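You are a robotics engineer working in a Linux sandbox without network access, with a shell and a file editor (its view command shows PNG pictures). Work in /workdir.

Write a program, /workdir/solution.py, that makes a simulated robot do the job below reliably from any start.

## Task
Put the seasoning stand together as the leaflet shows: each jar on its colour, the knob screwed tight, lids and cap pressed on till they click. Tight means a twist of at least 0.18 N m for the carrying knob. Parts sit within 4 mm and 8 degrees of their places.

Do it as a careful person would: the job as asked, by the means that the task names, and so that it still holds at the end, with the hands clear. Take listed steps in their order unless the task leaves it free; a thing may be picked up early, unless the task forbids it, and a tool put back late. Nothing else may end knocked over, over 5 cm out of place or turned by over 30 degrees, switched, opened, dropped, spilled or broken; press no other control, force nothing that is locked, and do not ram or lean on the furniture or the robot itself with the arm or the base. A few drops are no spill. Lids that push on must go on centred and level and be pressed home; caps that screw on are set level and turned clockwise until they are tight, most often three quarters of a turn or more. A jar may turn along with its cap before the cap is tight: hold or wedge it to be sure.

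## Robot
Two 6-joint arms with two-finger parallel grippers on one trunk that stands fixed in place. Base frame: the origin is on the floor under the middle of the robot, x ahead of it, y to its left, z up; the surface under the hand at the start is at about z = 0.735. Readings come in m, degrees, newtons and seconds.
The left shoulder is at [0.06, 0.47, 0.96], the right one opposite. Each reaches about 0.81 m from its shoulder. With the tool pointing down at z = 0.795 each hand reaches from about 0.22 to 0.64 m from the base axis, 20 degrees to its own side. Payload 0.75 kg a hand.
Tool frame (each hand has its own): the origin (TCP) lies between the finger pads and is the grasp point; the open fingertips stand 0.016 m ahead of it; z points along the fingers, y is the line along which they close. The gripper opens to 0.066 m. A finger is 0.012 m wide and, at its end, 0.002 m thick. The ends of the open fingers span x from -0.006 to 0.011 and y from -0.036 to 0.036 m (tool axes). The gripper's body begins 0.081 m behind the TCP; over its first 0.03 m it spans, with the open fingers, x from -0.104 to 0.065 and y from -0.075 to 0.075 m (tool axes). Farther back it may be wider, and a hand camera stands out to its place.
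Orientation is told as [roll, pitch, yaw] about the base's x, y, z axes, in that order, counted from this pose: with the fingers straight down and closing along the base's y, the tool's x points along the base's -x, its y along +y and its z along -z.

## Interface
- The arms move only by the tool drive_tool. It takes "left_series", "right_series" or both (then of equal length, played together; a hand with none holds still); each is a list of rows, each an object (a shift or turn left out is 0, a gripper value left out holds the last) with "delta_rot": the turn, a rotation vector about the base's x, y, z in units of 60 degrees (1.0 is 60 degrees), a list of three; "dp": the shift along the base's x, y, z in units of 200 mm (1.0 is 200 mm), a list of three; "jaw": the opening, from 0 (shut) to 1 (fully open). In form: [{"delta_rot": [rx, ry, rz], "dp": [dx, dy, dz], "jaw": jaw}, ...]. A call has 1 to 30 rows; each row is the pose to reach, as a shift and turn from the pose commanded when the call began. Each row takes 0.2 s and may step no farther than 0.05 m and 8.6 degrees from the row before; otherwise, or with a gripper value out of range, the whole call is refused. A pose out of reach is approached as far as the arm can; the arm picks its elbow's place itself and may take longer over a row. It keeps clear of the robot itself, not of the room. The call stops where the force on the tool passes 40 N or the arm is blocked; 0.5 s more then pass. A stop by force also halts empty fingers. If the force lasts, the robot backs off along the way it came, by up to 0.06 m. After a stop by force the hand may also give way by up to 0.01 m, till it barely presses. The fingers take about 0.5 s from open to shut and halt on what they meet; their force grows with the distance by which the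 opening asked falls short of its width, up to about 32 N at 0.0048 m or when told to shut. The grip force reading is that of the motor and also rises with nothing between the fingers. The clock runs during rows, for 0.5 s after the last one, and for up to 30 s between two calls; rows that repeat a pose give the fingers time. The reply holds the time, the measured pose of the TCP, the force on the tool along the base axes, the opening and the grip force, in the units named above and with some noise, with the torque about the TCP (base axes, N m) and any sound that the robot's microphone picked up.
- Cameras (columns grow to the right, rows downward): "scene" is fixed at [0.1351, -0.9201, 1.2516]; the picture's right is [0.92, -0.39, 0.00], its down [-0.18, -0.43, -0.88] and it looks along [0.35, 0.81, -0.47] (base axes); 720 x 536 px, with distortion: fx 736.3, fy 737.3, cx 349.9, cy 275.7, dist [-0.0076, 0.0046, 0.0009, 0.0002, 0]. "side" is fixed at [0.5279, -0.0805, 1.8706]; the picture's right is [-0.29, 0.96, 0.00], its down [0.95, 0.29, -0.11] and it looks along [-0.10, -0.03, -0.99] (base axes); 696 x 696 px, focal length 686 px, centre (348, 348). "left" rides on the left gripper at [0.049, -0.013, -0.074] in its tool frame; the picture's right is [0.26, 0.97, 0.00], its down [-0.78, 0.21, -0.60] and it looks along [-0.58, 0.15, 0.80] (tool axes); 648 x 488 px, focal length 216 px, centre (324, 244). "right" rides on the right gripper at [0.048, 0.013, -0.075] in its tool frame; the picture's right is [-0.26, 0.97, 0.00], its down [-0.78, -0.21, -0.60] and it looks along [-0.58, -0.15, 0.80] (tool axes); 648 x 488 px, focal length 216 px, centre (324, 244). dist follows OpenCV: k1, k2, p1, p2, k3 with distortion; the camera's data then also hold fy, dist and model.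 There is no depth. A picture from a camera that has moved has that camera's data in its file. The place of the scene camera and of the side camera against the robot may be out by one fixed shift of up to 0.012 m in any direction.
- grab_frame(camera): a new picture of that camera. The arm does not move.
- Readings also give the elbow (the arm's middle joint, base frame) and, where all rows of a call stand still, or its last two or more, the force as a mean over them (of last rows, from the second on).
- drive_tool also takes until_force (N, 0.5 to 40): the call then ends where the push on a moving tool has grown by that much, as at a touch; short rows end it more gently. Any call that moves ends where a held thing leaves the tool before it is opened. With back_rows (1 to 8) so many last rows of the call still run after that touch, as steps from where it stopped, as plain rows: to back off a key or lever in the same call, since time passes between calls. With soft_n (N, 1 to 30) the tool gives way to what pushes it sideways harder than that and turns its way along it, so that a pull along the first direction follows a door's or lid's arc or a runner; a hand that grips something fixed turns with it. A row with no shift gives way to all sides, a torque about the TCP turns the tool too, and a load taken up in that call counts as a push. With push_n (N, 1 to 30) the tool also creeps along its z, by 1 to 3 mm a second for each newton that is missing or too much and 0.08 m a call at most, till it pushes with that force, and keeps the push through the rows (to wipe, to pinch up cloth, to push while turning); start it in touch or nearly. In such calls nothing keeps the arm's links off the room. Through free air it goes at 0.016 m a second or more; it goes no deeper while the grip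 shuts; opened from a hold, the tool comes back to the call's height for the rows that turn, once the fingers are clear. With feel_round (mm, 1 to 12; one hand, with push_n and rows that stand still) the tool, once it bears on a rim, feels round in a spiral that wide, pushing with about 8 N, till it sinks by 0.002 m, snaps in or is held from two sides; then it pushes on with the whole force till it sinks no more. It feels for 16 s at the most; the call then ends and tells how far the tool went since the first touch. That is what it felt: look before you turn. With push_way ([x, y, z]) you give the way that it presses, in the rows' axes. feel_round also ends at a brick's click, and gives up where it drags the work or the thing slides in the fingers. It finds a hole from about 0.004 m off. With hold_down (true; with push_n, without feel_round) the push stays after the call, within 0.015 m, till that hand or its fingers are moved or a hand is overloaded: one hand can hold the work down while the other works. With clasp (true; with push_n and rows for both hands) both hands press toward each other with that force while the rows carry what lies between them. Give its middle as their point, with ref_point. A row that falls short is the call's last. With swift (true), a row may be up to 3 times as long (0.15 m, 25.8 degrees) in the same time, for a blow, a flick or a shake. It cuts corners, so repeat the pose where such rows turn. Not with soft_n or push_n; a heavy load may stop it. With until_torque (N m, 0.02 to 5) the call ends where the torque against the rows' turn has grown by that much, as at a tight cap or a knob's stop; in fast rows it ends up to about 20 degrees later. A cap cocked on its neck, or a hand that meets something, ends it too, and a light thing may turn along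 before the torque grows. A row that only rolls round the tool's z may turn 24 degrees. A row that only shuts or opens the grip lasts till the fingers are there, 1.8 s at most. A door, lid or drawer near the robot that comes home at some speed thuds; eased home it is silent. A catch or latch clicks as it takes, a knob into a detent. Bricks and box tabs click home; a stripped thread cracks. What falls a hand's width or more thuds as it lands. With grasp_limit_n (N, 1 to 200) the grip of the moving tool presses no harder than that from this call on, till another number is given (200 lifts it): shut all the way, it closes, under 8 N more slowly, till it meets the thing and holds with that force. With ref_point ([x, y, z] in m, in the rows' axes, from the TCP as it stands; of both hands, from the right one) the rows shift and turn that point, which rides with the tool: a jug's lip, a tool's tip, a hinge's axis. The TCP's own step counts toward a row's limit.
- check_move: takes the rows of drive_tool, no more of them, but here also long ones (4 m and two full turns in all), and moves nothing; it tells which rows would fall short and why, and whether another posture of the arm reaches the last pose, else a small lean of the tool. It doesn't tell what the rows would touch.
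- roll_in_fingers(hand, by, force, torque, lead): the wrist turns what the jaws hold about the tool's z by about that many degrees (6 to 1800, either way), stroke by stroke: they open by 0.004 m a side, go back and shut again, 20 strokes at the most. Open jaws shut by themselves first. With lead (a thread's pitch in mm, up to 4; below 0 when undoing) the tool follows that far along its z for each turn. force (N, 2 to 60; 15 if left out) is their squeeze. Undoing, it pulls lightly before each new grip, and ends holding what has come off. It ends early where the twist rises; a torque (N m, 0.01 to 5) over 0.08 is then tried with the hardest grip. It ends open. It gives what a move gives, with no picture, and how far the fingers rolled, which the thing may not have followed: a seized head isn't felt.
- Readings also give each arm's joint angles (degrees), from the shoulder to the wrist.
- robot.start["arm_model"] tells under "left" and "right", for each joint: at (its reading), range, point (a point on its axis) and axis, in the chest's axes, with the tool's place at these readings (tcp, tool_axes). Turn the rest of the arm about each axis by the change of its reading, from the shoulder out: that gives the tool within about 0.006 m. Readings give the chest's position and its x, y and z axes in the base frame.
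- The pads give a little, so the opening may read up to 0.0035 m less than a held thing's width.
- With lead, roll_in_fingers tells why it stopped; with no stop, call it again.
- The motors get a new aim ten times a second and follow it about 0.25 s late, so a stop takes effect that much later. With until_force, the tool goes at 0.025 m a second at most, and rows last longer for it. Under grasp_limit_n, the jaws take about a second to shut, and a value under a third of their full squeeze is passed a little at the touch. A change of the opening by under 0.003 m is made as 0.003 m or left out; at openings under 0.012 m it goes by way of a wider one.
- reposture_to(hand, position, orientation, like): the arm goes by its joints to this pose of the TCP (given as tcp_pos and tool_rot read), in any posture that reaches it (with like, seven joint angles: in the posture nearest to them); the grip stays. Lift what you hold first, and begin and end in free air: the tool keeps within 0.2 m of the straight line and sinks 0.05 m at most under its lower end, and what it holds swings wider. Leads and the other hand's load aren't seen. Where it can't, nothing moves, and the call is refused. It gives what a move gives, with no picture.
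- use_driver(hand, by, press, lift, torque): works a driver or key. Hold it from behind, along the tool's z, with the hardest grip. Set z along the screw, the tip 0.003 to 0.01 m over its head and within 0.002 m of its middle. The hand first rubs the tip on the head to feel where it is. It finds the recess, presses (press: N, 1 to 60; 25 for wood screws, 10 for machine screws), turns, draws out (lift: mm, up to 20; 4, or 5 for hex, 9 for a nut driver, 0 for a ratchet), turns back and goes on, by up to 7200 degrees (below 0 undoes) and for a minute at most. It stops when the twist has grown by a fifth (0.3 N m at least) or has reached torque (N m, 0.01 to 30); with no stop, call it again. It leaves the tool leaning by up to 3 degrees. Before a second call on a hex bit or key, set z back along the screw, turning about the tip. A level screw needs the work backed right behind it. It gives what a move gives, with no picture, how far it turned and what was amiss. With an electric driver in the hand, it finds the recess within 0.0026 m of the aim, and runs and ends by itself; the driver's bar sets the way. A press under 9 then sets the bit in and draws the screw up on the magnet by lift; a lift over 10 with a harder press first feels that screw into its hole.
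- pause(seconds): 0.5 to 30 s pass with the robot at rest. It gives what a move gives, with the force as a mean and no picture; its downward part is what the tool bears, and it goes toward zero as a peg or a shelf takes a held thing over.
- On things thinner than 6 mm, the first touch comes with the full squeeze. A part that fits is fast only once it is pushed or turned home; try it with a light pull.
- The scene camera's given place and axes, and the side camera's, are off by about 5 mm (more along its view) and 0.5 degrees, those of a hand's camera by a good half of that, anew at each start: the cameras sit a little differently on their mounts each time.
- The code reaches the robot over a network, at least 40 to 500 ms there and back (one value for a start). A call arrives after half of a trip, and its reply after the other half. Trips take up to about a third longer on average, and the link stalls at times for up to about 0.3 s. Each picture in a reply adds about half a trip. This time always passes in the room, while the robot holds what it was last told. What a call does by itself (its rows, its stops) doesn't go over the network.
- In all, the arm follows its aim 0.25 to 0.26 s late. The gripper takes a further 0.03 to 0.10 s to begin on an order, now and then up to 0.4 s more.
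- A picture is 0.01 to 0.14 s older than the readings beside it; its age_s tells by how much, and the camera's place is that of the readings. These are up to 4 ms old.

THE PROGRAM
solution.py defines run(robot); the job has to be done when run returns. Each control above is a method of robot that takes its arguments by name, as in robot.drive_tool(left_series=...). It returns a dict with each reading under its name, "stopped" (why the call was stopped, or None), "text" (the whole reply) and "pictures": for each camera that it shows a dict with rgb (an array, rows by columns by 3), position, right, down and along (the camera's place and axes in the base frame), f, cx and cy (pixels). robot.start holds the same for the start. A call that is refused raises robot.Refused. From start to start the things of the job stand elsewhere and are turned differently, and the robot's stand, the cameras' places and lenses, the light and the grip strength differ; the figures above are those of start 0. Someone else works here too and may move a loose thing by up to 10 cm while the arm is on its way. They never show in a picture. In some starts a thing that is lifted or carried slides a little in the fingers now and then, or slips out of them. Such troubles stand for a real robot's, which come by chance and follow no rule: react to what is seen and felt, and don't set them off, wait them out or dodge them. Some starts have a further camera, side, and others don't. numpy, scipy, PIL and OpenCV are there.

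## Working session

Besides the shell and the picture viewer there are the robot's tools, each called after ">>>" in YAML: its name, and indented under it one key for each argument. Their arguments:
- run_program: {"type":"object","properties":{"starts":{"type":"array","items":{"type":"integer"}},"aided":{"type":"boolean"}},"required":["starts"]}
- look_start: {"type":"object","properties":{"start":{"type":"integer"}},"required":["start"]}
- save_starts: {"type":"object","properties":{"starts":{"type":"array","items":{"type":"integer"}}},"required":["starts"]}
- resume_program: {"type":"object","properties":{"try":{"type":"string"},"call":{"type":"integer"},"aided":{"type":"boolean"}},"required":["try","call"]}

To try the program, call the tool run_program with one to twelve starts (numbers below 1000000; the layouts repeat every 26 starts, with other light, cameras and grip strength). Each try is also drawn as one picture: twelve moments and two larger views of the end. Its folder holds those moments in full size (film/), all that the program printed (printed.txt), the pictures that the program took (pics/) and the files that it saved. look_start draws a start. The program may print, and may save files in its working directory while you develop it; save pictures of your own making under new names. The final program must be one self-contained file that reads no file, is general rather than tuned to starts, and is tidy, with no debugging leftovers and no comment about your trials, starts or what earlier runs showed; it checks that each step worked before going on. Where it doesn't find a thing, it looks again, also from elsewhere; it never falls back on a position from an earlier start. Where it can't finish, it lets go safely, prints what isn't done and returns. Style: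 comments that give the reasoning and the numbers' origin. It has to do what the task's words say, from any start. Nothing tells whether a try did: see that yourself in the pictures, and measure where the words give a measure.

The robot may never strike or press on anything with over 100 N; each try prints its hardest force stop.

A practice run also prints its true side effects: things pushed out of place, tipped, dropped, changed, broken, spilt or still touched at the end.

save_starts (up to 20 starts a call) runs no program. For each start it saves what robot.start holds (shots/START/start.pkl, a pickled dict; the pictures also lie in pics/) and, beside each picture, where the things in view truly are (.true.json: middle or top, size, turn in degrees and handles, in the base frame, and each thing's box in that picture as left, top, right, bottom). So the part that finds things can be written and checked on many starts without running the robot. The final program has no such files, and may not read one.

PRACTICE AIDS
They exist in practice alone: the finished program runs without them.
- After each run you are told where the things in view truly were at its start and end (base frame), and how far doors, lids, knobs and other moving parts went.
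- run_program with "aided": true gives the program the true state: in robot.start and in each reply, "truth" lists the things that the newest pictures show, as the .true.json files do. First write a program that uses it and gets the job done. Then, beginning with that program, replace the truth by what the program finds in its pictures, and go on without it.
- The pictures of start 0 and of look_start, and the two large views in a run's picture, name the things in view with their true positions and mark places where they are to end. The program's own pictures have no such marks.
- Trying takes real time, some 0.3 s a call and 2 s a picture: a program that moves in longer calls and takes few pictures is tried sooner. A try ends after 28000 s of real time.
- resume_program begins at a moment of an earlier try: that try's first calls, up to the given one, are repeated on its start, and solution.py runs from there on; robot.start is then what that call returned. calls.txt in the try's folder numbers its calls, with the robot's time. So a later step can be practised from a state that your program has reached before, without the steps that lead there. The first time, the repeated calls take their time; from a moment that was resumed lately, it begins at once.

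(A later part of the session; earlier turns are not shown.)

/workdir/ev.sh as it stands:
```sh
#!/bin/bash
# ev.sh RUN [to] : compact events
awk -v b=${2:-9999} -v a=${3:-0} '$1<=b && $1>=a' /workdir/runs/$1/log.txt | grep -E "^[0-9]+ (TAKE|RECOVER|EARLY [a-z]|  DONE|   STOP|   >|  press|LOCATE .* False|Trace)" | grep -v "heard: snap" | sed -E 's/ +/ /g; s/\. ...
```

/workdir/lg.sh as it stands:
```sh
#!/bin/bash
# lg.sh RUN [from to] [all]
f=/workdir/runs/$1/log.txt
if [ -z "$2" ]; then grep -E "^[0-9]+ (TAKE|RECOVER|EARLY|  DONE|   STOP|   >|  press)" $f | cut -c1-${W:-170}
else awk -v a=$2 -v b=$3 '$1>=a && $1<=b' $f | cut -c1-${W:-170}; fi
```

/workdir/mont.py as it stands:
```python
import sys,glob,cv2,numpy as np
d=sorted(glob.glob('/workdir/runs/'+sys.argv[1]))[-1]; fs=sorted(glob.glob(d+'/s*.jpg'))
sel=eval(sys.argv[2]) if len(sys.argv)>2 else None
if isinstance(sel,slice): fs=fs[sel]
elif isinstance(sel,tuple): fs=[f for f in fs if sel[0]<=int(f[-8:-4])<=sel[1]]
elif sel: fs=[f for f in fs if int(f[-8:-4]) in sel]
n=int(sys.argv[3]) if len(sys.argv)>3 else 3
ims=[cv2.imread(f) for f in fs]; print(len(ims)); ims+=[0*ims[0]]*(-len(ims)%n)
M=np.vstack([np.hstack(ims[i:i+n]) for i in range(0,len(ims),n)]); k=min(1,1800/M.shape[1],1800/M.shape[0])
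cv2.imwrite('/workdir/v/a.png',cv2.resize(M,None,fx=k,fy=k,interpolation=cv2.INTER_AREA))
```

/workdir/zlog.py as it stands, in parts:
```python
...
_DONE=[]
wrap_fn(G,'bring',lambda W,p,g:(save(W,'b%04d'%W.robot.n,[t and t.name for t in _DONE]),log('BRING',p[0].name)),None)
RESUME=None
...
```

>>> run_program:
  starts: [104,106,108,111,113,114,117,119,121,122,125,128]
  aided: true

```text
start 104: the program ran to its end; ended at 1163 s after 815 calls; force stops 0; side effects: none; picture: runs/020_start104/film.png
truly, at the start (base frame, m): bamboo spacer middle [0.375, -0.25, 0.745], turned -82.0 degrees; bamboo guard plate middle [0.595, 0.229, 0.763], turned -90.0 degrees; chilli jar middle [0.419, -0.31, 0.78], turned -52.0 degrees; sugar jar middle [0.405, -0.473, 0.78], turned 106.0 degrees; peanut jar middle [0.528, -0.311, 0.78], turned -90.0 degrees; pickle jar middle [0.524, -0.414, 0.78], turned -74.0 degrees; bamboo spoon middle [0.445, 0.319, 0.796], turned -90.0 degrees; bamboo spoon middle [0.445, 0.259, 0.796], turned -90.0 degrees; bamboo spoon middle [0.445, 0.199, 0.796], turned -90.0 degrees; bamboo spoon middle [0.445, 0.139, 0.796], turned -90.0 degrees; toothpick pot middle [0.61, 0.044, 0.78], turned -162.0 degrees; carrying knob middle [0.51, -0.231, 0.79], turned -90.0 degrees; jar lid middle [0.602, -0.13, 0.757], turned -179.0 degrees; jar lid middle [0.648, -0.24, 0.757], turned -89.0 degrees; jar lid middle [0.625, -0.311, 0.757], turned -90.0 degrees; jar lid middle [0.643, -0.468, 0.757], turned -154.0 degrees
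truly, at the end (base frame, m): bamboo spacer middle [0.485, -0.054, 0.78], turned 56.0 degrees; bamboo guard plate middle [0.485, -0.054, 0.797], turned -91.0 degrees; chilli jar middle [0.45, 0.003, 0.79], turned -69.0 degrees; sugar jar middle [0.449, -0.109, 0.79], turned 154.0 degrees; peanut jar middle [0.519, 0.003, 0.79], turned -59.0 degrees; pickle jar middle [0.518, -0.111, 0.79], turned 6.0 degrees; bamboo spoon middle [0.519, 0.055, 0.806], turned -89.0 degrees; bamboo spoon middle [0.449, 0.054, 0.806], turned -91.0 degrees; bamboo spoon middle [0.448, -0.161, 0.806], turned -90.0 degrees; bamboo spoon middle [0.518, -0.162, 0.806], turned -90.0 degrees; toothpick pot middle [0.439, -0.054, 0.79], turned -101.0 degrees; carrying knob middle [0.484, -0.054, 0.845], turned -76.0 degrees; jar lid middle [0.519, 0.003, 0.83], turned -138.0 degrees; jar lid middle [0.449, -0.109, 0.83], turned -68.0 degrees; jar lid middle [0.45, 0.003, 0.83], turned -67.0 degrees; jar lid middle [0.518, -0.111, 0.83], turned -111.0 degrees
done 17 calls 815 real 3301 cpu 255

start 106: the program ran to its end; ended at 1076 s after 568 calls; force stops 0; side effects: none; picture: runs/020_start106/film.png
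truly, at the start (base frame, m): bamboo spacer middle [0.377, -0.146, 0.75], turned 29.0 degrees; bamboo guard plate middle [0.595, 0.329, 0.763], turned -90.0 degrees; chilli jar middle [0.422, -0.211, 0.78], turned -21.0 degrees; sugar jar middle [0.33, -0.338, 0.76], turned -95.0 degrees; peanut jar middle [0.553, -0.197, 0.78], turned 160.0 degrees; pickle jar middle [0.539, -0.332, 0.78], turned -161.0 degrees; bamboo spoon middle [0.445, 0.419, 0.796], turned -90.0 degrees; bamboo spoon middle [0.445, 0.359, 0.796], turned -90.0 degrees; bamboo spoon middle [0.445, 0.299, 0.796], turned -90.0 degrees; bamboo spoon middle [0.445, 0.239, 0.796], turned -90.0 degrees; toothpick pot middle [0.597, 0.09, 0.78], turned -74.0 degrees; carrying knob middle [0.51, -0.131, 0.79], turned -90.0 degrees; jar lid middle [0.602, -0.038, 0.757], turned -176.0 degrees; jar lid middle [0.625, -0.121, 0.757], turned -90.0 degrees; jar lid middle [0.625, -0.211, 0.757], turned -90.0 degrees; jar lid middle [0.623, -0.364, 0.757], turned -136.0 degrees
truly, at the end (base frame, m): bamboo spacer middle [0.47, 0.063, 0.78], turned 92.0 degrees; bamboo guard plate middle [0.47, 0.063, 0.797], turned -91.0 degrees; chilli jar middle [0.435, 0.118, 0.79], turned 17.0 degrees; sugar jar middle [0.223, -0.337, 0.76], turned 115.0 degrees; peanut jar middle [0.505, 0.119, 0.79], turned 156.0 degrees; pickle jar middle [0.504, 0.006, 0.79], turned -115.0 degrees; bamboo spoon middle [0.445, 0.418, 0.796], turned -90.0 degrees; bamboo spoon middle [0.445, 0.358, 0.796], turned -90.0 degrees; bamboo spoon middle [0.445, 0.298, 0.796], turned -90.0 degrees; bamboo spoon middle [0.445, 0.238, 0.796], turned -90.0 degrees; toothpick pot middle [0.597, 0.09, 0.78], turned -74.0 degrees; carrying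 knob middle [0.469, 0.063, 0.845], turned -102.0 degrees; jar lid middle [0.293, 0.178, 0.747], turned -111.0 degrees; jar lid middle [0.626, -0.121, 0.757], turned -90.0 degrees; jar lid middle [0.626, -0.211, 0.757], turned -90.0 degrees; jar lid middle [0.624, -0.364, 0.757], turned -136.0 degrees
Setback: the sugar jar isn't seen where it was
Setback: no sugar jar is known within reach
done 6 calls 568 real 3163 cpu 264

start 108: the program ran to its end; ended at 1539 s after 876 calls; force stops 0; side effects: none; picture: runs/020_start108/film.png
truly, at the start (base frame, m): bamboo spacer middle [0.368, -0.231, 0.745], turned 86.0 degrees; bamboo guard plate middle [0.595, 0.229, 0.763], turned -90.0 degrees; chilli jar middle [0.399, -0.332, 0.78], turned 104.0 degrees; sugar jar middle [0.446, -0.543, 0.76], turned 179.0 degrees; peanut jar middle [0.53, -0.335, 0.78], turned -3.0 degrees; pickle jar middle [0.562, -0.431, 0.78], turned -77.0 degrees; bamboo spoon middle [0.445, 0.319, 0.796], turned -90.0 degrees; bamboo spoon middle [0.445, 0.259, 0.796], turned -90.0 degrees; bamboo spoon middle [0.445, 0.199, 0.796], turned -90.0 degrees; bamboo spoon middle [0.445, 0.139, 0.796], turned -90.0 degrees; toothpick pot middle [0.581, -0.035, 0.78], turned 74.0 degrees; carrying knob middle [0.51, -0.231, 0.79], turned -90.0 degrees; jar lid middle [0.625, -0.131, 0.757], turned -90.0 degrees; jar lid middle [0.615, -0.23, 0.757], turned 17.0 degrees; jar lid middle [0.631, -0.32, 0.757], turned -36.0 degrees; jar lid middle [0.644, -0.441, 0.757], turned 175.0 degrees
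truly, at the end (base frame, m): bamboo spacer middle [0.479, -0.056, 0.78], turned -39.0 degrees; bamboo guard plate middle [0.479, -0.055, 0.797], turned -93.0 degrees; chilli jar middle [0.446, 0.002, 0.79], turned 117.0 degrees; sugar jar middle [0.441, -0.109, 0.79], turned 167.0 degrees; peanut jar middle [0.516, -0.002, 0.79], turned 40.0 degrees; pickle jar middle [0.511, -0.113, 0.79], turned 7.0 degrees; bamboo spoon middle [0.519, 0.049, 0.807], turned -100.0 degrees; bamboo spoon middle [0.448, 0.054, 0.807], turned -100.0 degrees; bamboo spoon middle [0.44, -0.162, 0.806], turned -92.0 degrees; bamboo spoon middle [0.51, -0.165, 0.806], turned -100.0 degrees; toothpick pot middle [0.433, -0.054, 0.79], turned 77.0 degrees; carrying knob middle [0.479, -0.056, 0.845], turned -95.0 degrees; jar lid middle [0.441, -0.109, 0.83], turned -81.0 degrees; jar lid middle [0.511, -0.113, 0.83], turned 32.0 degrees; jar lid middle [0.446, 0.002, 0.83], turned -13.0 degrees; jar lid middle [0.516, -0.002, 0.83], turned -116.0 degrees
Setback: no spacer is known within reach
done 17 calls 876 real 3828 cpu 293

start 111: the program ran to its end; ended at 1342 s after 899 calls; force stops 0; side effects: none; picture: runs/020_start111/film.png
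truly, at the start (base frame, m): bamboo spacer middle [0.342, -0.016, 0.75], turned 13.0 degrees; bamboo guard plate middle [0.595, 0.429, 0.763], turned -90.0 degrees; chilli jar middle [0.45, -0.128, 0.78], turned -33.0 degrees; sugar jar middle [0.448, -0.304, 0.774], turned -59.0 degrees; peanut jar middle [0.528, -0.111, 0.78], turned -90.0 degrees; pickle jar middle [0.528, -0.201, 0.78], turned -90.0 degrees; bamboo spoon middle [0.445, 0.519, 0.796], turned -90.0 degrees; bamboo spoon middle [0.445, 0.459, 0.796], turned -90.0 degrees; bamboo spoon middle [0.445, 0.399, 0.796], turned -90.0 degrees; bamboo spoon middle [0.445, 0.339, 0.796], turned -90.0 degrees; toothpick pot middle [0.607, 0.191, 0.78], turned 175.0 degrees; carrying knob middle [0.51, -0.031, 0.79], turned -90.0 degrees; jar lid middle [0.605, 0.128, 0.757], turned 64.0 degrees; jar lid middle [0.596, -0.033, 0.757], turned -6.0 degrees; jar lid middle [0.625, -0.111, 0.757], turned -90.0 degrees; jar lid middle [0.617, -0.221, 0.757], turned -122.0 degrees
truly, at the end (base frame, m): bamboo spacer middle [0.48, 0.174, 0.78], turned 32.0 degrees; bamboo guard plate middle [0.481, 0.175, 0.797], turned -96.0 degrees; chilli jar middle [0.449, 0.233, 0.79], turned 7.0 degrees; sugar jar middle [0.44, 0.122, 0.79], turned 66.0 degrees; peanut jar middle [0.519, 0.228, 0.79], turned -104.0 degrees; pickle jar middle [0.511, 0.116, 0.79], turned -153.0 degrees; bamboo spoon middle [0.507, 0.065, 0.806], turned -95.0 degrees; bamboo spoon middle [0.454, 0.285, 0.806], turned -96.0 degrees; bamboo spoon middle [0.524, 0.279, 0.806], turned -95.0 degrees; bamboo spoon middle [0.437, 0.07, 0.806], turned -95.0 degrees; toothpick pot middle [0.435, 0.178, 0.79], turned -173.0 degrees; carrying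 knob middle [0.48, 0.175, 0.845], turned -103.0 degrees; jar lid middle [0.44, 0.122, 0.83], turned 48.0 degrees; jar lid middle [0.511, 0.116, 0.83], turned 16.0 degrees; jar lid middle [0.449, 0.233, 0.83], turned -36.0 degrees; jar lid middle [0.519, 0.228, 0.83], turned -12.0 degrees
Setback: the pot doesn't go in
Setback: the base isn't seen where it was
done 17 calls 899 real 3761 cpu 275

start 113: the program ran to its end; ended at 1224 s after 823 calls; force stops 0; side effects: none; picture: runs/020_start113/film.png
truly, at the start (base frame, m): bamboo spacer middle [0.411, -0.256, 0.76], turned -168.0 degrees; bamboo guard plate middle [0.595, 0.179, 0.763], turned -90.0 degrees; chilli jar middle [0.344, -0.332, 0.77], turned 110.0 degrees; sugar jar middle [0.474, -0.591, 0.76], turned -3.0 degrees; peanut jar middle [0.528, -0.361, 0.78], turned -90.0 degrees; pickle jar middle [0.528, -0.451, 0.78], turned -90.0 degrees; bamboo spoon middle [0.445, 0.269, 0.796], turned -90.0 degrees; bamboo spoon middle [0.445, 0.209, 0.796], turned -90.0 degrees; bamboo spoon middle [0.445, 0.149, 0.796], turned -90.0 degrees; bamboo spoon middle [0.445, 0.089, 0.796], turned -90.0 degrees; toothpick pot middle [0.656, 0.017, 0.78], turned 145.0 degrees; carrying knob middle [0.51, -0.281, 0.79], turned -90.0 degrees; jar lid middle [0.625, -0.181, 0.757], turned -90.0 degrees; jar lid middle [0.649, -0.261, 0.757], turned 43.0 degrees; jar lid middle [0.608, -0.35, 0.757], turned -170.0 degrees; jar lid middle [0.622, -0.492, 0.757], turned -73.0 degrees
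truly, at the end (base frame, m): bamboo spacer middle [0.483, -0.107, 0.78], turned -154.0 degrees; bamboo guard plate middle [0.483, -0.107, 0.797], turned -91.0 degrees; chilli jar middle [0.448, -0.052, 0.79], turned 81.0 degrees; sugar jar middle [0.448, -0.163, 0.79], turned 121.0 degrees; peanut jar middle [0.518, -0.052, 0.79], turned -46.0 degrees; pickle jar middle [0.518, -0.163, 0.79], turned -5.0 degrees; bamboo spoon middle [0.448, 0.0, 0.806], turned -90.0 degrees; bamboo spoon middle [0.447, -0.216, 0.806], turned -89.0 degrees; bamboo spoon middle [0.518, 0.001, 0.806], turned -92.0 degrees; bamboo spoon middle [0.517, -0.216, 0.806], turned -91.0 degrees; toothpick pot middle [0.437, -0.106, 0.79], turned 176.0 degrees; carrying knob middle [0.482, -0.107, 0.845], turned -68.0 degrees; jar lid middle [0.448, -0.163, 0.83], turned -83.0 degrees; jar lid middle [0.448, -0.052, 0.83], turned 70.0 degrees; jar lid middle [0.518, -0.163, 0.83], turned -105.0 degrees; jar lid middle [0.518, -0.052, 0.83], turned -27.0 degrees
Setback: the peanut jar slipped out of the fingers
Setback: the left hand doesn't get round the pot
Setback: no cap is known within reach
done 17 calls 823 real 3442 cpu 269

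start 114: the program ran to its end; ended at 49 s after 30 calls; force stops 0; side effects: none; picture: runs/020_start114/film.png
truly, at the start (base frame, m): bamboo spacer middle [0.377, -0.173, 0.75], turned 110.0 degrees; bamboo guard plate middle [0.595, 0.279, 0.763], turned -90.0 degrees; chilli jar middle [0.346, -0.293, 0.77], turned 160.0 degrees; sugar jar middle [0.474, -0.454, 0.774], turned -173.0 degrees; peanut jar middle [0.449, -0.195, 0.78], turned 176.0 degrees; pickle jar middle [0.533, -0.372, 0.78], turned -127.0 degrees; bamboo spoon middle [0.445, 0.369, 0.796], turned -90.0 degrees; bamboo spoon middle [0.445, 0.309, 0.796], turned -90.0 degrees; bamboo spoon middle [0.445, 0.249, 0.796], turned -90.0 degrees; bamboo spoon middle [0.445, 0.189, 0.796], turned -90.0 degrees; toothpick pot middle [0.615, 0.109, 0.78], turned 158.0 degrees; carrying knob middle [0.538, -0.178, 0.76], turned 148.0 degrees; jar lid middle [0.625, -0.081, 0.757], turned -90.0 degrees; jar lid middle [0.625, -0.171, 0.757], turned -90.0 degrees; jar lid middle [0.625, -0.261, 0.757], turned -90.0 degrees; jar lid middle [0.628, -0.405, 0.757], turned -31.0 degrees
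truly, at the end (base frame, m): bamboo spacer middle [0.377, -0.173, 0.75], turned 110.0 degrees; bamboo guard plate middle [0.595, 0.279, 0.763], turned -90.0 degrees; chilli jar middle [0.346, -0.293, 0.77], turned 160.0 degrees; sugar jar middle [0.474, -0.454, 0.774], turned -173.0 degrees; peanut jar middle [0.449, -0.195, 0.78], turned 176.0 degrees; pickle jar middle [0.533, -0.372, 0.78], turned -127.0 degrees; bamboo spoon middle [0.445, 0.369, 0.796], turned -90.0 degrees; bamboo spoon middle [0.445, 0.309, 0.796], turned -90.0 degrees; bamboo spoon middle [0.445, 0.249, 0.796], turned -90.0 degrees; bamboo spoon middle [0.445, 0.189, 0.796], turned -90.0 degrees; toothpick pot middle [0.615, 0.109, 0.78], turned 158.0 degrees; carrying knob middle [0.538, -0.178, 0.76], turned 148.0 degrees; jar lid middle [0.625, -0.081, 0.757], turned -90.0 degrees; jar lid middle [0.625, -0.171, 0.757], turned -90.0 degrees; jar lid middle [0.625, -0.261, 0.757], turned -90.0 degrees; jar lid middle [0.628, -0.405, 0.757], turned -31.0 degrees
^^^^^^^^^^^^^^^^^
  File "solution.py", line 2218, in g
    r=f(*a,**k)
  File "solution.py", line 2101, in bring
    bring(world, [other], front_spot(world, other), shifts)
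    ~~~~~^^^^^^^^^^^^^^^^^^^^^^^^^^^^^^^^^^^^^^^^^^^^^^^^^^
  File "solution.py", line 2217, in g
    if before: before(*a,**k)
               ~~~~~~^^^^^^^^
TypeError: <lambda>() takes 3 positional arguments but 4 were given

done 0 calls 30 real 1305 cpu 177

start 117: the program ran to its end; ended at 1272 s after 907 calls; force stops 0; side effects: none; picture: runs/020_start117/film.png
truly, at the start (base frame, m): bamboo spacer middle [0.394, -0.273, 0.75], turned 110.0 degrees; bamboo guard plate middle [0.645, 0.179, 0.763], turned -90.0 degrees; chilli jar middle [0.494, -0.394, 0.78], turned 175.0 degrees; sugar jar middle [0.452, -0.519, 0.78], turned 35.0 degrees; peanut jar middle [0.578, -0.361, 0.78], turned -90.0 degrees; pickle jar middle [0.564, -0.441, 0.78], turned -17.0 degrees; bamboo spoon middle [0.495, 0.269, 0.796], turned -90.0 degrees; bamboo spoon middle [0.495, 0.209, 0.796], turned -90.0 degrees; bamboo spoon middle [0.495, 0.149, 0.796], turned -90.0 degrees; bamboo spoon middle [0.495, 0.089, 0.796], turned -90.0 degrees; toothpick pot middle [0.665, -0.043, 0.78], turned -105.0 degrees; carrying knob middle [0.582, -0.283, 0.76], turned 11.0 degrees; jar lid middle [0.675, -0.181, 0.757], turned -90.0 degrees; jar lid middle [0.675, -0.271, 0.757], turned -90.0 degrees; jar lid middle [0.681, -0.386, 0.757], turned -63.0 degrees; jar lid middle [0.644, -0.532, 0.756], turned -16.0 degrees
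truly, at the end (base frame, m): bamboo spacer middle [0.535, -0.095, 0.78], turned 113.0 degrees; bamboo guard plate middle [0.535, -0.095, 0.797], turned -91.0 degrees; chilli jar middle [0.502, -0.037, 0.79], turned 175.0 degrees; sugar jar middle [0.497, -0.15, 0.79], turned 90.0 degrees; peanut jar middle [0.57, -0.038, 0.79], turned 14.0 degrees; pickle jar middle [0.569, -0.152, 0.79], turned 57.0 degrees; bamboo spoon middle [0.497, -0.202, 0.806], turned -90.0 degrees; bamboo spoon middle [0.571, 0.012, 0.806], turned -98.0 degrees; bamboo spoon middle [0.501, 0.015, 0.806], turned -98.0 degrees; bamboo spoon middle [0.567, -0.204, 0.806], turned -74.0 degrees; toothpick pot middle [0.488, -0.094, 0.79], turned 66.0 degrees; carrying knob middle [0.535, -0.094, 0.845], turned 167.0 degrees; jar lid middle [0.497, -0.15, 0.83], turned -85.0 degrees; jar lid middle [0.502, -0.037, 0.83], turned -74.0 degrees; jar lid middle [0.569, -0.152, 0.83], turned -18.0 degrees; jar lid middle [0.57, -0.038, 0.83], turned 50.0 degrees
done 17 calls 907 real 3584 cpu 270

start 119: the program ran to its end; ended at 1584 s after 984 calls; force stops 0; side effects: none; picture: runs/020_start119/film.png
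truly, at the start (base frame, m): bamboo spacer middle [0.403, -0.17, 0.76], turned -30.0 degrees; bamboo guard plate middle [0.595, 0.279, 0.763], turned -90.0 degrees; chilli jar middle [0.327, -0.271, 0.76], turned 89.0 degrees; sugar jar middle [0.333, -0.368, 0.76], turned -95.0 degrees; peanut jar middle [0.539, -0.26, 0.78], turned -6.0 degrees; pickle jar middle [0.528, -0.351, 0.78], turned -90.0 degrees; bamboo spoon middle [0.445, 0.369, 0.796], turned -90.0 degrees; bamboo spoon middle [0.445, 0.309, 0.796], turned -90.0 degrees; bamboo spoon middle [0.445, 0.249, 0.796], turned -90.0 degrees; bamboo spoon middle [0.445, 0.189, 0.796], turned -90.0 degrees; toothpick pot middle [0.64, 0.102, 0.78], turned 130.0 degrees; carrying knob middle [0.53, -0.183, 0.76], turned -23.0 degrees; jar lid middle [0.625, -0.081, 0.757], turned -90.0 degrees; jar lid middle [0.642, -0.175, 0.757], turned -9.0 degrees; jar lid middle [0.625, -0.261, 0.757], turned -90.0 degrees; jar lid middle [0.625, -0.351, 0.757], turned -90.0 degrees
truly, at the end (base frame, m): bamboo spacer middle [0.476, -0.011, 0.78], turned -15.0 degrees; bamboo guard plate middle [0.476, -0.012, 0.797], turned -90.0 degrees; chilli jar middle [0.442, 0.045, 0.79], turned -94.0 degrees; sugar jar middle [0.439, -0.067, 0.79], turned -18.0 degrees; peanut jar middle [0.511, 0.044, 0.79], turned 17.0 degrees; pickle jar middle [0.509, -0.068, 0.79], turned -31.0 degrees; bamboo spoon middle [0.511, 0.098, 0.806], turned -92.0 degrees; bamboo spoon middle [0.44, 0.098, 0.806], turned -92.0 degrees; bamboo spoon middle [0.439, -0.119, 0.806], turned -92.0 degrees; bamboo spoon middle [0.509, -0.118, 0.806], turned -90.0 degrees; toothpick pot middle [0.43, -0.01, 0.79], turned 154.0 degrees; carrying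 knob middle [0.475, -0.011, 0.845], turned -121.0 degrees; jar lid middle [0.511, 0.044, 0.83], turned 31.0 degrees; jar lid middle [0.439, -0.067, 0.83], turned 7.0 degrees; jar lid middle [0.442, 0.045, 0.83], turned -66.0 degrees; jar lid middle [0.509, -0.068, 0.83], turned -57.0 degrees
Setback: the peanut jar isn't seen where it was
done 17 calls 984 real 3924 cpu 285

start 121: the program ran to its end; ended at 1245 s after 858 calls; force stops 0; side effects: none; picture: runs/020_start121/film.png
truly, at the start (base frame, m): bamboo spacer middle [0.369, -0.24, 0.75], turned 7.0 degrees; bamboo guard plate middle [0.595, 0.229, 0.763], turned -90.0 degrees; chilli jar middle [0.332, -0.325, 0.76], turned -93.0 degrees; sugar jar middle [0.437, -0.503, 0.774], turned 132.0 degrees; peanut jar middle [0.539, -0.314, 0.78], turned 107.0 degrees; pickle jar middle [0.543, -0.452, 0.78], turned -86.0 degrees; bamboo spoon middle [0.445, 0.319, 0.796], turned -90.0 degrees; bamboo spoon middle [0.445, 0.259, 0.796], turned -90.0 degrees; bamboo spoon middle [0.445, 0.199, 0.796], turned -90.0 degrees; bamboo spoon middle [0.445, 0.139, 0.796], turned -90.0 degrees; toothpick pot middle [0.601, 0.024, 0.78], turned 20.0 degrees; carrying knob middle [0.559, -0.235, 0.76], turned -13.0 degrees; jar lid middle [0.634, -0.13, 0.757], turned 13.0 degrees; jar lid middle [0.62, -0.214, 0.757], turned 167.0 degrees; jar lid middle [0.625, -0.311, 0.757], turned -90.0 degrees; jar lid middle [0.645, -0.469, 0.757], turned -104.0 degrees
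truly, at the end (base frame, m): bamboo spacer middle [0.476, -0.058, 0.78], turned 26.0 degrees; bamboo guard plate middle [0.476, -0.057, 0.797], turned -91.0 degrees; chilli jar middle [0.443, -0.002, 0.79], turned 115.0 degrees; sugar jar middle [0.44, -0.114, 0.79], turned -167.0 degrees; peanut jar middle [0.512, -0.002, 0.79], turned 137.0 degrees; pickle jar middle [0.509, -0.115, 0.79], turned -24.0 degrees; bamboo spoon middle [0.513, 0.05, 0.806], turned -91.0 degrees; bamboo spoon middle [0.444, 0.051, 0.806], turned -92.0 degrees; bamboo spoon middle [0.44, -0.165, 0.806], turned -91.0 degrees; bamboo spoon middle [0.509, -0.167, 0.806], turned -89.0 degrees; toothpick pot middle [0.431, -0.057, 0.79], turned 11.0 degrees; carrying knob middle [0.476, -0.058, 0.845], turned -72.0 degrees; jar lid middle [0.44, -0.114, 0.83], turned 17.0 degrees; jar lid middle [0.443, -0.002, 0.83], turned 171.0 degrees; jar lid middle [0.509, -0.115, 0.83], turned -57.0 degrees; jar lid middle [0.512, -0.002, 0.83], turned -31.0 degrees
done 17 calls 858 real 3392 cpu 267

start 122: the program ran to its end; ended at 1230 s after 896 calls; force stops 0; side effects: none; picture: runs/020_start122/film.png
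truly, at the start (base frame, m): bamboo spacer middle [0.367, -0.24, 0.75], turned -180.0 degrees; bamboo guard plate middle [0.595, 0.179, 0.763], turned -90.0 degrees; chilli jar middle [0.37, -0.42, 0.77], turned 168.0 degrees; sugar jar middle [0.461, -0.503, 0.78], turned -4.0 degrees; peanut jar middle [0.538, -0.383, 0.78], turned 106.0 degrees; pickle jar middle [0.528, -0.451, 0.78], turned -90.0 degrees; bamboo spoon middle [0.445, 0.269, 0.796], turned -90.0 degrees; bamboo spoon middle [0.445, 0.209, 0.796], turned -90.0 degrees; bamboo spoon middle [0.445, 0.149, 0.796], turned -90.0 degrees; bamboo spoon middle [0.445, 0.089, 0.796], turned -90.0 degrees; toothpick pot middle [0.615, -0.021, 0.78], turned -143.0 degrees; carrying knob middle [0.522, -0.29, 0.76], turned 139.0 degrees; jar lid middle [0.649, -0.153, 0.757], turned -138.0 degrees; jar lid middle [0.598, -0.285, 0.757], turned -88.0 degrees; jar lid middle [0.642, -0.402, 0.757], turned -37.0 degrees; jar lid middle [0.558, -0.532, 0.756], turned 96.0 degrees
truly, at the end (base frame, m): bamboo spacer middle [0.447, -0.061, 0.78], turned -158.0 degrees; bamboo guard plate middle [0.448, -0.062, 0.797], turned -82.0 degrees; chilli jar middle [0.405, -0.012, 0.79], turned 147.0 degrees; sugar jar middle [0.422, -0.122, 0.79], turned 42.0 degrees; peanut jar middle [0.473, -0.002, 0.79], turned 124.0 degrees; pickle jar middle [0.489, -0.113, 0.79], turned 6.0 degrees; bamboo spoon middle [0.429, -0.174, 0.806], turned -81.0 degrees; bamboo spoon middle [0.465, 0.051, 0.806], turned -81.0 degrees; bamboo spoon middle [0.395, 0.04, 0.806], turned -81.0 degrees; bamboo spoon middle [0.497, -0.164, 0.806], turned -81.0 degrees; toothpick pot middle [0.402, -0.068, 0.79], turned -173.0 degrees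; carrying knob middle [0.447, -0.062, 0.845], turned 124.0 degrees; jar lid middle [0.422, -0.122, 0.83], turned -131.0 degrees; jar lid middle [0.489, -0.113, 0.83], turned -61.0 degrees; jar lid middle [0.405, -0.012, 0.83], turned 13.0 degrees; jar lid middle [0.473, -0.002, 0.83], turned -163.0 degrees
Setback: the base isn't seen where it was
Setback: the spoon 2 isn't seen where it was
done 17 calls 896 real 3454 cpu 269

start 125: the program ran to its end; ended at 1677 s after 966 calls; force stops 0; side effects: none; picture: runs/020_start125/film.png
truly, at the start (base frame, m): bamboo spacer middle [0.5, -0.377, 0.76], turned 155.0 degrees; bamboo guard plate middle [0.595, 0.229, 0.763], turned -90.0 degrees; chilli jar middle [0.454, -0.296, 0.78], turned -2.0 degrees; sugar jar middle [0.418, -0.532, 0.76], turned 178.0 degrees; peanut jar middle [0.365, -0.233, 0.77], turned 42.0 degrees; pickle jar middle [0.514, -0.452, 0.78], turned -73.0 degrees; bamboo spoon middle [0.445, 0.319, 0.796], turned -90.0 degrees; bamboo spoon middle [0.445, 0.259, 0.796], turned -90.0 degrees; bamboo spoon middle [0.445, 0.199, 0.796], turned -90.0 degrees; bamboo spoon middle [0.445, 0.139, 0.796], turned -90.0 degrees; toothpick pot middle [0.637, 0.042, 0.78], turned 113.0 degrees; carrying knob middle [0.51, -0.231, 0.79], turned -90.0 degrees; jar lid middle [0.616, -0.117, 0.757], turned -117.0 degrees; jar lid middle [0.649, -0.225, 0.757], turned -97.0 degrees; jar lid middle [0.611, -0.331, 0.757], turned 6.0 degrees; jar lid middle [0.635, -0.475, 0.757], turned -96.0 degrees
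truly, at the end (base frame, m): bamboo spacer middle [0.414, 0.028, 0.78], turned -109.0 degrees; bamboo guard plate middle [0.415, 0.028, 0.797], turned -61.0 degrees; chilli jar middle [0.357, 0.059, 0.79], turned -17.0 degrees; sugar jar middle [0.413, -0.039, 0.79], turned -151.0 degrees; peanut jar middle [0.417, 0.093, 0.79], turned 65.0 degrees; pickle jar middle [0.472, -0.004, 0.79], turned 38.0 degrees; bamboo spoon middle [0.477, 0.092, 0.751], turned 40.0 degrees; bamboo spoon middle [0.385, 0.144, 0.812], turned -72.0 degrees; bamboo spoon middle [0.438, -0.084, 0.806], turned -59.0 degrees; bamboo spoon middle [0.498, -0.049, 0.806], turned -52.0 degrees; toothpick pot middle [0.597, 0.084, 0.78], turned 115.0 degrees; carrying knob middle [0.414, 0.028, 0.845], turned -56.0 degrees; jar lid middle [0.413, -0.039, 0.83], turned -86.0 degrees; jar lid middle [0.357, 0.059, 0.83], turned -64.0 degrees; jar lid middle [0.472, -0.004, 0.83], turned 64.0 degrees; jar lid middle [0.417, 0.093, 0.83], turned -19.0 degrees
Setback: the spoon 3 slipped out of the fingers
Setback: the base isn't seen where it was
Setback: the base isn't seen where it was
Setback: the base isn't seen where it was
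Setback: the base isn't seen where it was
Setback: the spoon 3 isn't seen where it was
olution.py", line 2218, in g
    r=f(*a,**k)
  File "solution.py", line 2115, in bring
    recover(world, trouble, goal)
    ~~~~~~~^^^^^^^^^^^^^^^^^^^^^^
  File "solution.py", line 2217, in g
    if before: before(*a,**k)
               ~~~~~~^^^^^^^^
  File "solution.py", line 2234, in _rec
    if len(STAT)>5: raise KeyboardInterrupt
                    ^^^^^^^^^^^^^^^^^^^^^^^
KeyboardInterrupt

done 13 calls 966 real 4084 cpu 339

start 128: the program ran to its end; ended at 1598 s after 948 calls; force stops 0; side effects: none; picture: runs/020_start128/film.png
truly, at the start (base frame, m): bamboo spacer middle [0.343, -0.22, 0.75], turned -2.0 degrees; bamboo guard plate middle [0.595, 0.229, 0.763], turned -90.0 degrees; chilli jar middle [0.365, -0.287, 0.774], turned -1.0 degrees; sugar jar middle [0.455, -0.46, 0.78], turned -11.0 degrees; peanut jar middle [0.545, -0.312, 0.78], turned -152.0 degrees; pickle jar middle [0.533, -0.391, 0.78], turned -11.0 degrees; bamboo spoon middle [0.445, 0.319, 0.796], turned -90.0 degrees; bamboo spoon middle [0.445, 0.259, 0.796], turned -90.0 degrees; bamboo spoon middle [0.445, 0.199, 0.796], turned -90.0 degrees; bamboo spoon middle [0.445, 0.139, 0.796], turned -90.0 degrees; toothpick pot middle [0.606, 0.04, 0.78], turned 13.0 degrees; carrying knob middle [0.51, -0.231, 0.79], turned -90.0 degrees; jar lid middle [0.645, -0.118, 0.757], turned 146.0 degrees; jar lid middle [0.625, -0.221, 0.757], turned -90.0 degrees; jar lid middle [0.641, -0.326, 0.757], turned 82.0 degrees; jar lid middle [0.619, -0.469, 0.757], turned 36.0 degrees
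truly, at the end (base frame, m): bamboo spacer middle [0.479, -0.058, 0.78], turned -94.0 degrees; bamboo guard plate middle [0.479, -0.058, 0.797], turned -90.0 degrees; chilli jar middle [0.442, -0.001, 0.79], turned 85.0 degrees; sugar jar middle [0.445, -0.113, 0.79], turned 25.0 degrees; peanut jar middle [0.513, -0.001, 0.79], turned -139.0 degrees; pickle jar middle [0.516, -0.113, 0.79], turned 71.0 degrees; bamboo spoon middle [0.512, 0.052, 0.806], turned -89.0 degrees; bamboo spoon middle [0.443, 0.05, 0.806], turned -89.0 degrees; bamboo spoon middle [0.446, -0.166, 0.806], turned -89.0 degrees; bamboo spoon middle [0.516, -0.165, 0.806], turned -88.0 degrees; toothpick pot middle [0.434, -0.058, 0.79], turned 65.0 degrees; carrying knob middle [0.48, -0.057, 0.845], turned -99.0 degrees; jar lid middle [0.445, -0.113, 0.83], turned 150.0 degrees; jar lid middle [0.442, -0.001, 0.83], turned -68.0 degrees; jar lid middle [0.516, -0.113, 0.83], turned 139.0 degrees; jar lid middle [0.513, -0.001, 0.83], turned 102.0 degrees
Setback: the spacer isn't seen where it was
Setback: the right hand doesn't get round the spoon 2
done 17 calls 948 real 4091 cpu 275
```

View /workdir/runs/020_start104/film.png

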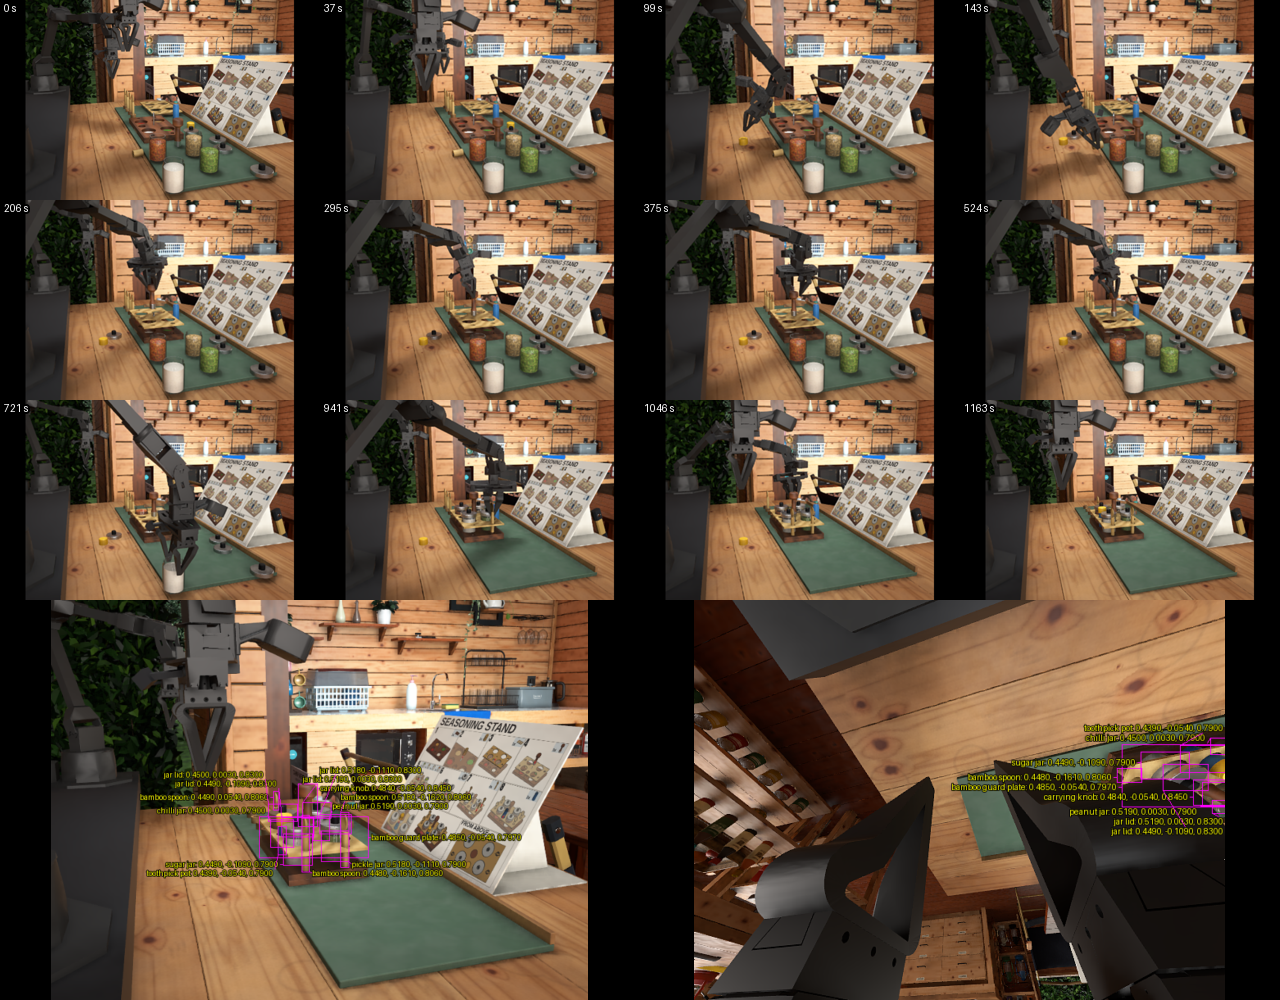

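```bash
cd /workdir && sort -k4 -n /tmp/mem.txt | tail -1; sed -i "s/lambda W,p,g:(save/lambda W,p,g,*a:(save/" zlog.py; W=125 ./ev.sh 020_start125 | tail -42
```

```text
20:37:33 Mem: 3984 2409 1401 13 408 1575 25
469 > the right tool went since the first touch: [-0.0027, -0.0024, -0.0005]
472 press True [-1 -0.8 -7.6] F [13 14 8]
475 DONE lid 4 foot [35 56 72] tilt [-0 0] |B [-8.9 -13.1 0 ] yaw 0.9 T[2 0 1] tilt 0
475 TAKE lid 2(z1.0): right @20] pitch 7 q[16 51 65 -5 54 1] cost 2.9 to [507 -125 818] z1.0
496 > the right tool went since the first touch: [-0.0039, -0.0021, -0.0006]
500 press True [0.1 0.1 -9.5] F [7 5 8]
503 DONE lid 2 foot [35 -56 72] tilt [0 -0] |B [-9.1 -12.1 0 ] yaw 0.9 T[2 0 1] tilt 0
503 TAKE lid 1(z1.0): right @20] pitch 21 q[22 57 57 3 42 -12] cost 3.6 to [435 -13 818] z1.0
532 press True [1.3 1.8 -7.1] F [4 4 -2]
535 DONE lid 1 foot [-35 56 72] tilt [-0 -0] |B [-8.8 -12.4 0 ] yaw 1.0 T[3 3 1] tilt 0
535 TAKE lid 3(z1.0): right @20] pitch 21 q[32 65 40 3 54 -16] cost 4.5 to [437 -126 818] z1.0
564 press True [1.7 0.5 -7.4] F [2 3 -1]
567 DONE lid 3 foot [-35 -56 72] tilt [0 -0] |B [-9.3 -12.1 0 ] yaw 0.9 T[4 1 1] tilt 0
567 TAKE spoon 1(z1.0): left @63] pitch 18 q[-36 34 90 -17 46 69] cost 5.3 to [424 -69 757] z1.0
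591 DONE spoon 1 foot [-45.2 0.8 11.2] tilt [-10.7 -0.1] yaw 16.8 |B [-9.3 -11.5 0 ] yaw 0.6 T[3 2 -1] tilt 10
591 TAKE spoon 1(z1.0): right @63] pitch 9 q[50 37 83 -5 46 -42] cost 2.5 to [506 -175 758] z1.0
638 DONE spoon 1 foot [34.9 -108.7 10.1] tilt [-0.3 -0.5] yaw 5.1 |B [-9.9 -10.6 0 ] yaw 1.1 T[4 -1 -0] tilt 1
638 TAKE spoon 2(z1.0): left @63] pitch 18 q[-30 29 99 -20 44 78] cost 5.3 to [423 -68 757] z1.0
660 DONE spoon 2 foot [-44.6 0.8 11.3] tilt [-11.8 -0.4] yaw 14.7 |B [-9.2 -11.3 0 ] yaw 0.6 T[3 1 -1] tilt 11
660 TAKE spoon 2(z1.0): right @63] pitch 0 q[53 40 75 -13 57 -33] cost 2.3 to [436 -176 758] z1.0
696 DONE spoon 2 foot [-34.9 -107.9 10 ] tilt [0.2 0 ] yaw 0.8 |B [-8.9 -11 0 ] yaw 0.9 T[2 -1 0] tilt 1
696 TAKE spoon 3(z1.0): left @63] pitch 18 q[-24 23 109 -16 38 65] cost 2.7 to [504 42 758] z1.0
734 > the left tool went since the first touch: [-0.002, 0.0017, -0.0038]
746 STOP 6 (left hand): the held thing left the tool
746 RECOVER the spoon 3 slipped out of the fingers ['spoon 3']
756 TAKE spoon 3(z1.0): left @63] pitch 18 q[-11 16 123 -22 40 103] cost 3.2 to [503 42 758] z1.0
767 RECOVER the base isn't seen where it was ['base']
788 DONE spoon 3 foot [-23.1 205.6 -0.1] tilt [-0.4 0 ] yaw 43.7 |B [-8.6 -10.3 0 ] yaw 1.4 T[-1 3 -1] tilt 0
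794 TAKE spoon 3(z1.0): left @63] pitch 27 q[-44 28 105 21 20 -28] cost 2.9 to [503 42 758] z1.0
809 RECOVER the base isn't seen where it was ['base']
825 DONE spoon 3 foot [-23.3 205.3 -0 ] tilt [-0.2 0.4] yaw 28.3 |B [-8.6 -10.2 0 ] yaw 1.4 T[1 1 -1] tilt 0
831 TAKE spoon 3(z1.0): left @63] pitch 27 q[-38 28 104 -23 23 46] cost 3.1 to [503 42 758] z1.0
842 RECOVER the base isn't seen where it was ['base']
856 DONE spoon 3 foot [-23 205.3 -0.1] tilt [-0.2 0.2] yaw 43.4 |B [-8.6 -10.2 0 ] yaw 1.4 T[1 2 -1] tilt 0
862 TAKE spoon 3(z1.0): left @63] pitch 27 q[-38 28 104 -22 23 45] cost 3.4 to [503 42 758] z1.0
879 RECOVER the base isn't seen where it was ['base']
880 > left hand out of reach, : row 1 (row 1: joint 2 at its end (1 is at the shoulder); short by 0.007 m and 1.0 degrees)
912 LOCATE spoon 3 False
964 LOCATE spoon 3 False
964 TAKE spoon 4(z1.0): left @63] pitch 36 q[-7 22 120 -57 38 118] cost 4.6 to [537 -30 758] z1.0
966 RECOVER the spoon 4 isn't seen where it was ['spoon 4']
966 Traceback (most recent call last):
```

```bash
cd /workdir && W=130 ./lg.sh 020_start125 696 770; python mont.py 020_start125 "(728,768)" 4
```

```text
696         look base 80/281 plate 81/262 bench 99/266 spoon 2 82/46
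696   DONE spoon 2 foot [ -34.9 -107.9   10. ] tilt [0.2 0. ] yaw 0.8 | base foot [ -8.9 -11.    0. ] tilt [0. 0.] yaw 0.9  TRUE d
696 BRING spoon 3
696 TAKE spoon 3(z1.0): left at[ 0.  0. 63.] pitch 18 q[-24.  23. 109. -16.  38.  65.] op 28 cost 2.7 to [504.  42. 758.] z1.0
699         look base 80/178 plate 89/64 bench 94/464 spoon 3 81/61
701         look base 82/173 plate 95/66 bench 93/414 spoon 3 81/79
703         look base 76/171 plate 92/71 bench 91/327 spoon 3 89/100
708         look base 36/13 plate 0/0 bench 94/357 spoon 3 84/82
708   held foot [23.3 -0.2 68.6] axis [-19.3   0.5 -70.7] 0.0106
708   carry cost 0.6 q [-42.  51.  55.  -9.  56.  40.] op 28
710         look base 75/260 plate 92/374 bench 93/186 spoon 3 81/83
713         look base 73/269 plate 90/375 bench 92/181 spoon 3 79/82
713     hover [0.7 0.6 3. ] tilt [-0.   0.1]
714       sunk [ 1.  -1.  -2.3] F [-0. -0.  3.]
715       sunk [ 0.7 -0.2 -6.8] F [ 2. -2.  2.]
716         look base 71/247 plate 89/380 bench 94/173 spoon 3 79/68
716   in plate [ 1.8 -1.2 -6.9] foot [21.6 -0.3 69.2] axis [-18.9   0.5 -71.1]
722         look base 73/233 plate 87/397 bench 98/151 spoon 3 77/54
726         look base 71/244 plate 87/393 bench 98/149 spoon 3 84/51
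730         look base 72/228 plate 87/390 bench 98/149 spoon 3 74/55
730     hover [-0.6  1.1  1.2] tilt [-0.3  2.4]
731       sunk [ 1.6  0.5 -1.4] F [-8.  8.  3.]
732       sunk [ 1.9  0.4 -1.3] F [-3.  2.  5.]
733         look base 71/221 plate 86/389 bench 98/151 spoon 3 89/44
734    > the left tool went since the first touch: [-0.002, 0.0017, -0.0038]
734       felt [ 3.3 -2.9 -4.6] F [ 8. -9.  9.]
735         look base 71/228 plate 84/389 bench 94/153 spoon 3 85/43
740         look base 72/233 plate 84/375 bench 97/149 spoon 3 82/39
744         look base 68/188 plate 81/366 bench 96/141 spoon 3 73/44
746    STOP stopped in row 6 (left hand): the held thing left the tool; the commanded pose is now the measured one
746 RECOVER the spoon 3 slipped out of the fingers ['spoon 3']
750         look base 23/621 plate 24/231 bench 33/460
752         look base 16/345 plate 32/188 bench 28/457
754         look base 19/26 plate 42/23 bench 28/328
756         look base 27/420 plate 36/123 bench 33/297
756   best spoon 3 0.55
756 LOCATE spoon 3 True [397. 357. 797.] axis [-0.02, -0.03, 1.0]  TRUE d[ 2.  0. -1.] tilt 0 yaw -89.0
756 TAKE spoon 3(z1.0): left at[ 0.  0. 63.] pitch 18 q[-11.  16. 123. -22.  40. 103.] op 28 cost 3.2 to [503.  42. 758.] z1.0
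758         look base 40/401 plate 46/127 bench 38/409 spoon 3 84/69
760         look base 41/464 plate 44/122 bench 34/387 spoon 3 76/95
762         look base 42/439 plate 54/127 bench 28/353 spoon 3 81/117
765         look base 43/70 plate 44/22 bench 25/268 spoon 3 96/83
765   held foot [21.9 -0.1 68.3] axis [-17.5   0.3 -72.5] 0.0106
765   carry cost 0.9 q [-41.  55.  47. -11.  65.  55.] op 28
767         look base 13/273 plate 11/381 bench 34/190 spoon 3 90/87
767 RECOVER the base isn't seen where it was ['base']
768   carry cost 0.2 q [-42.  31.  95.   2.  36.   6.] op 28
770         look base 25/150 plate 25/61 bench 28/382 spoon 3 91/83
14
```

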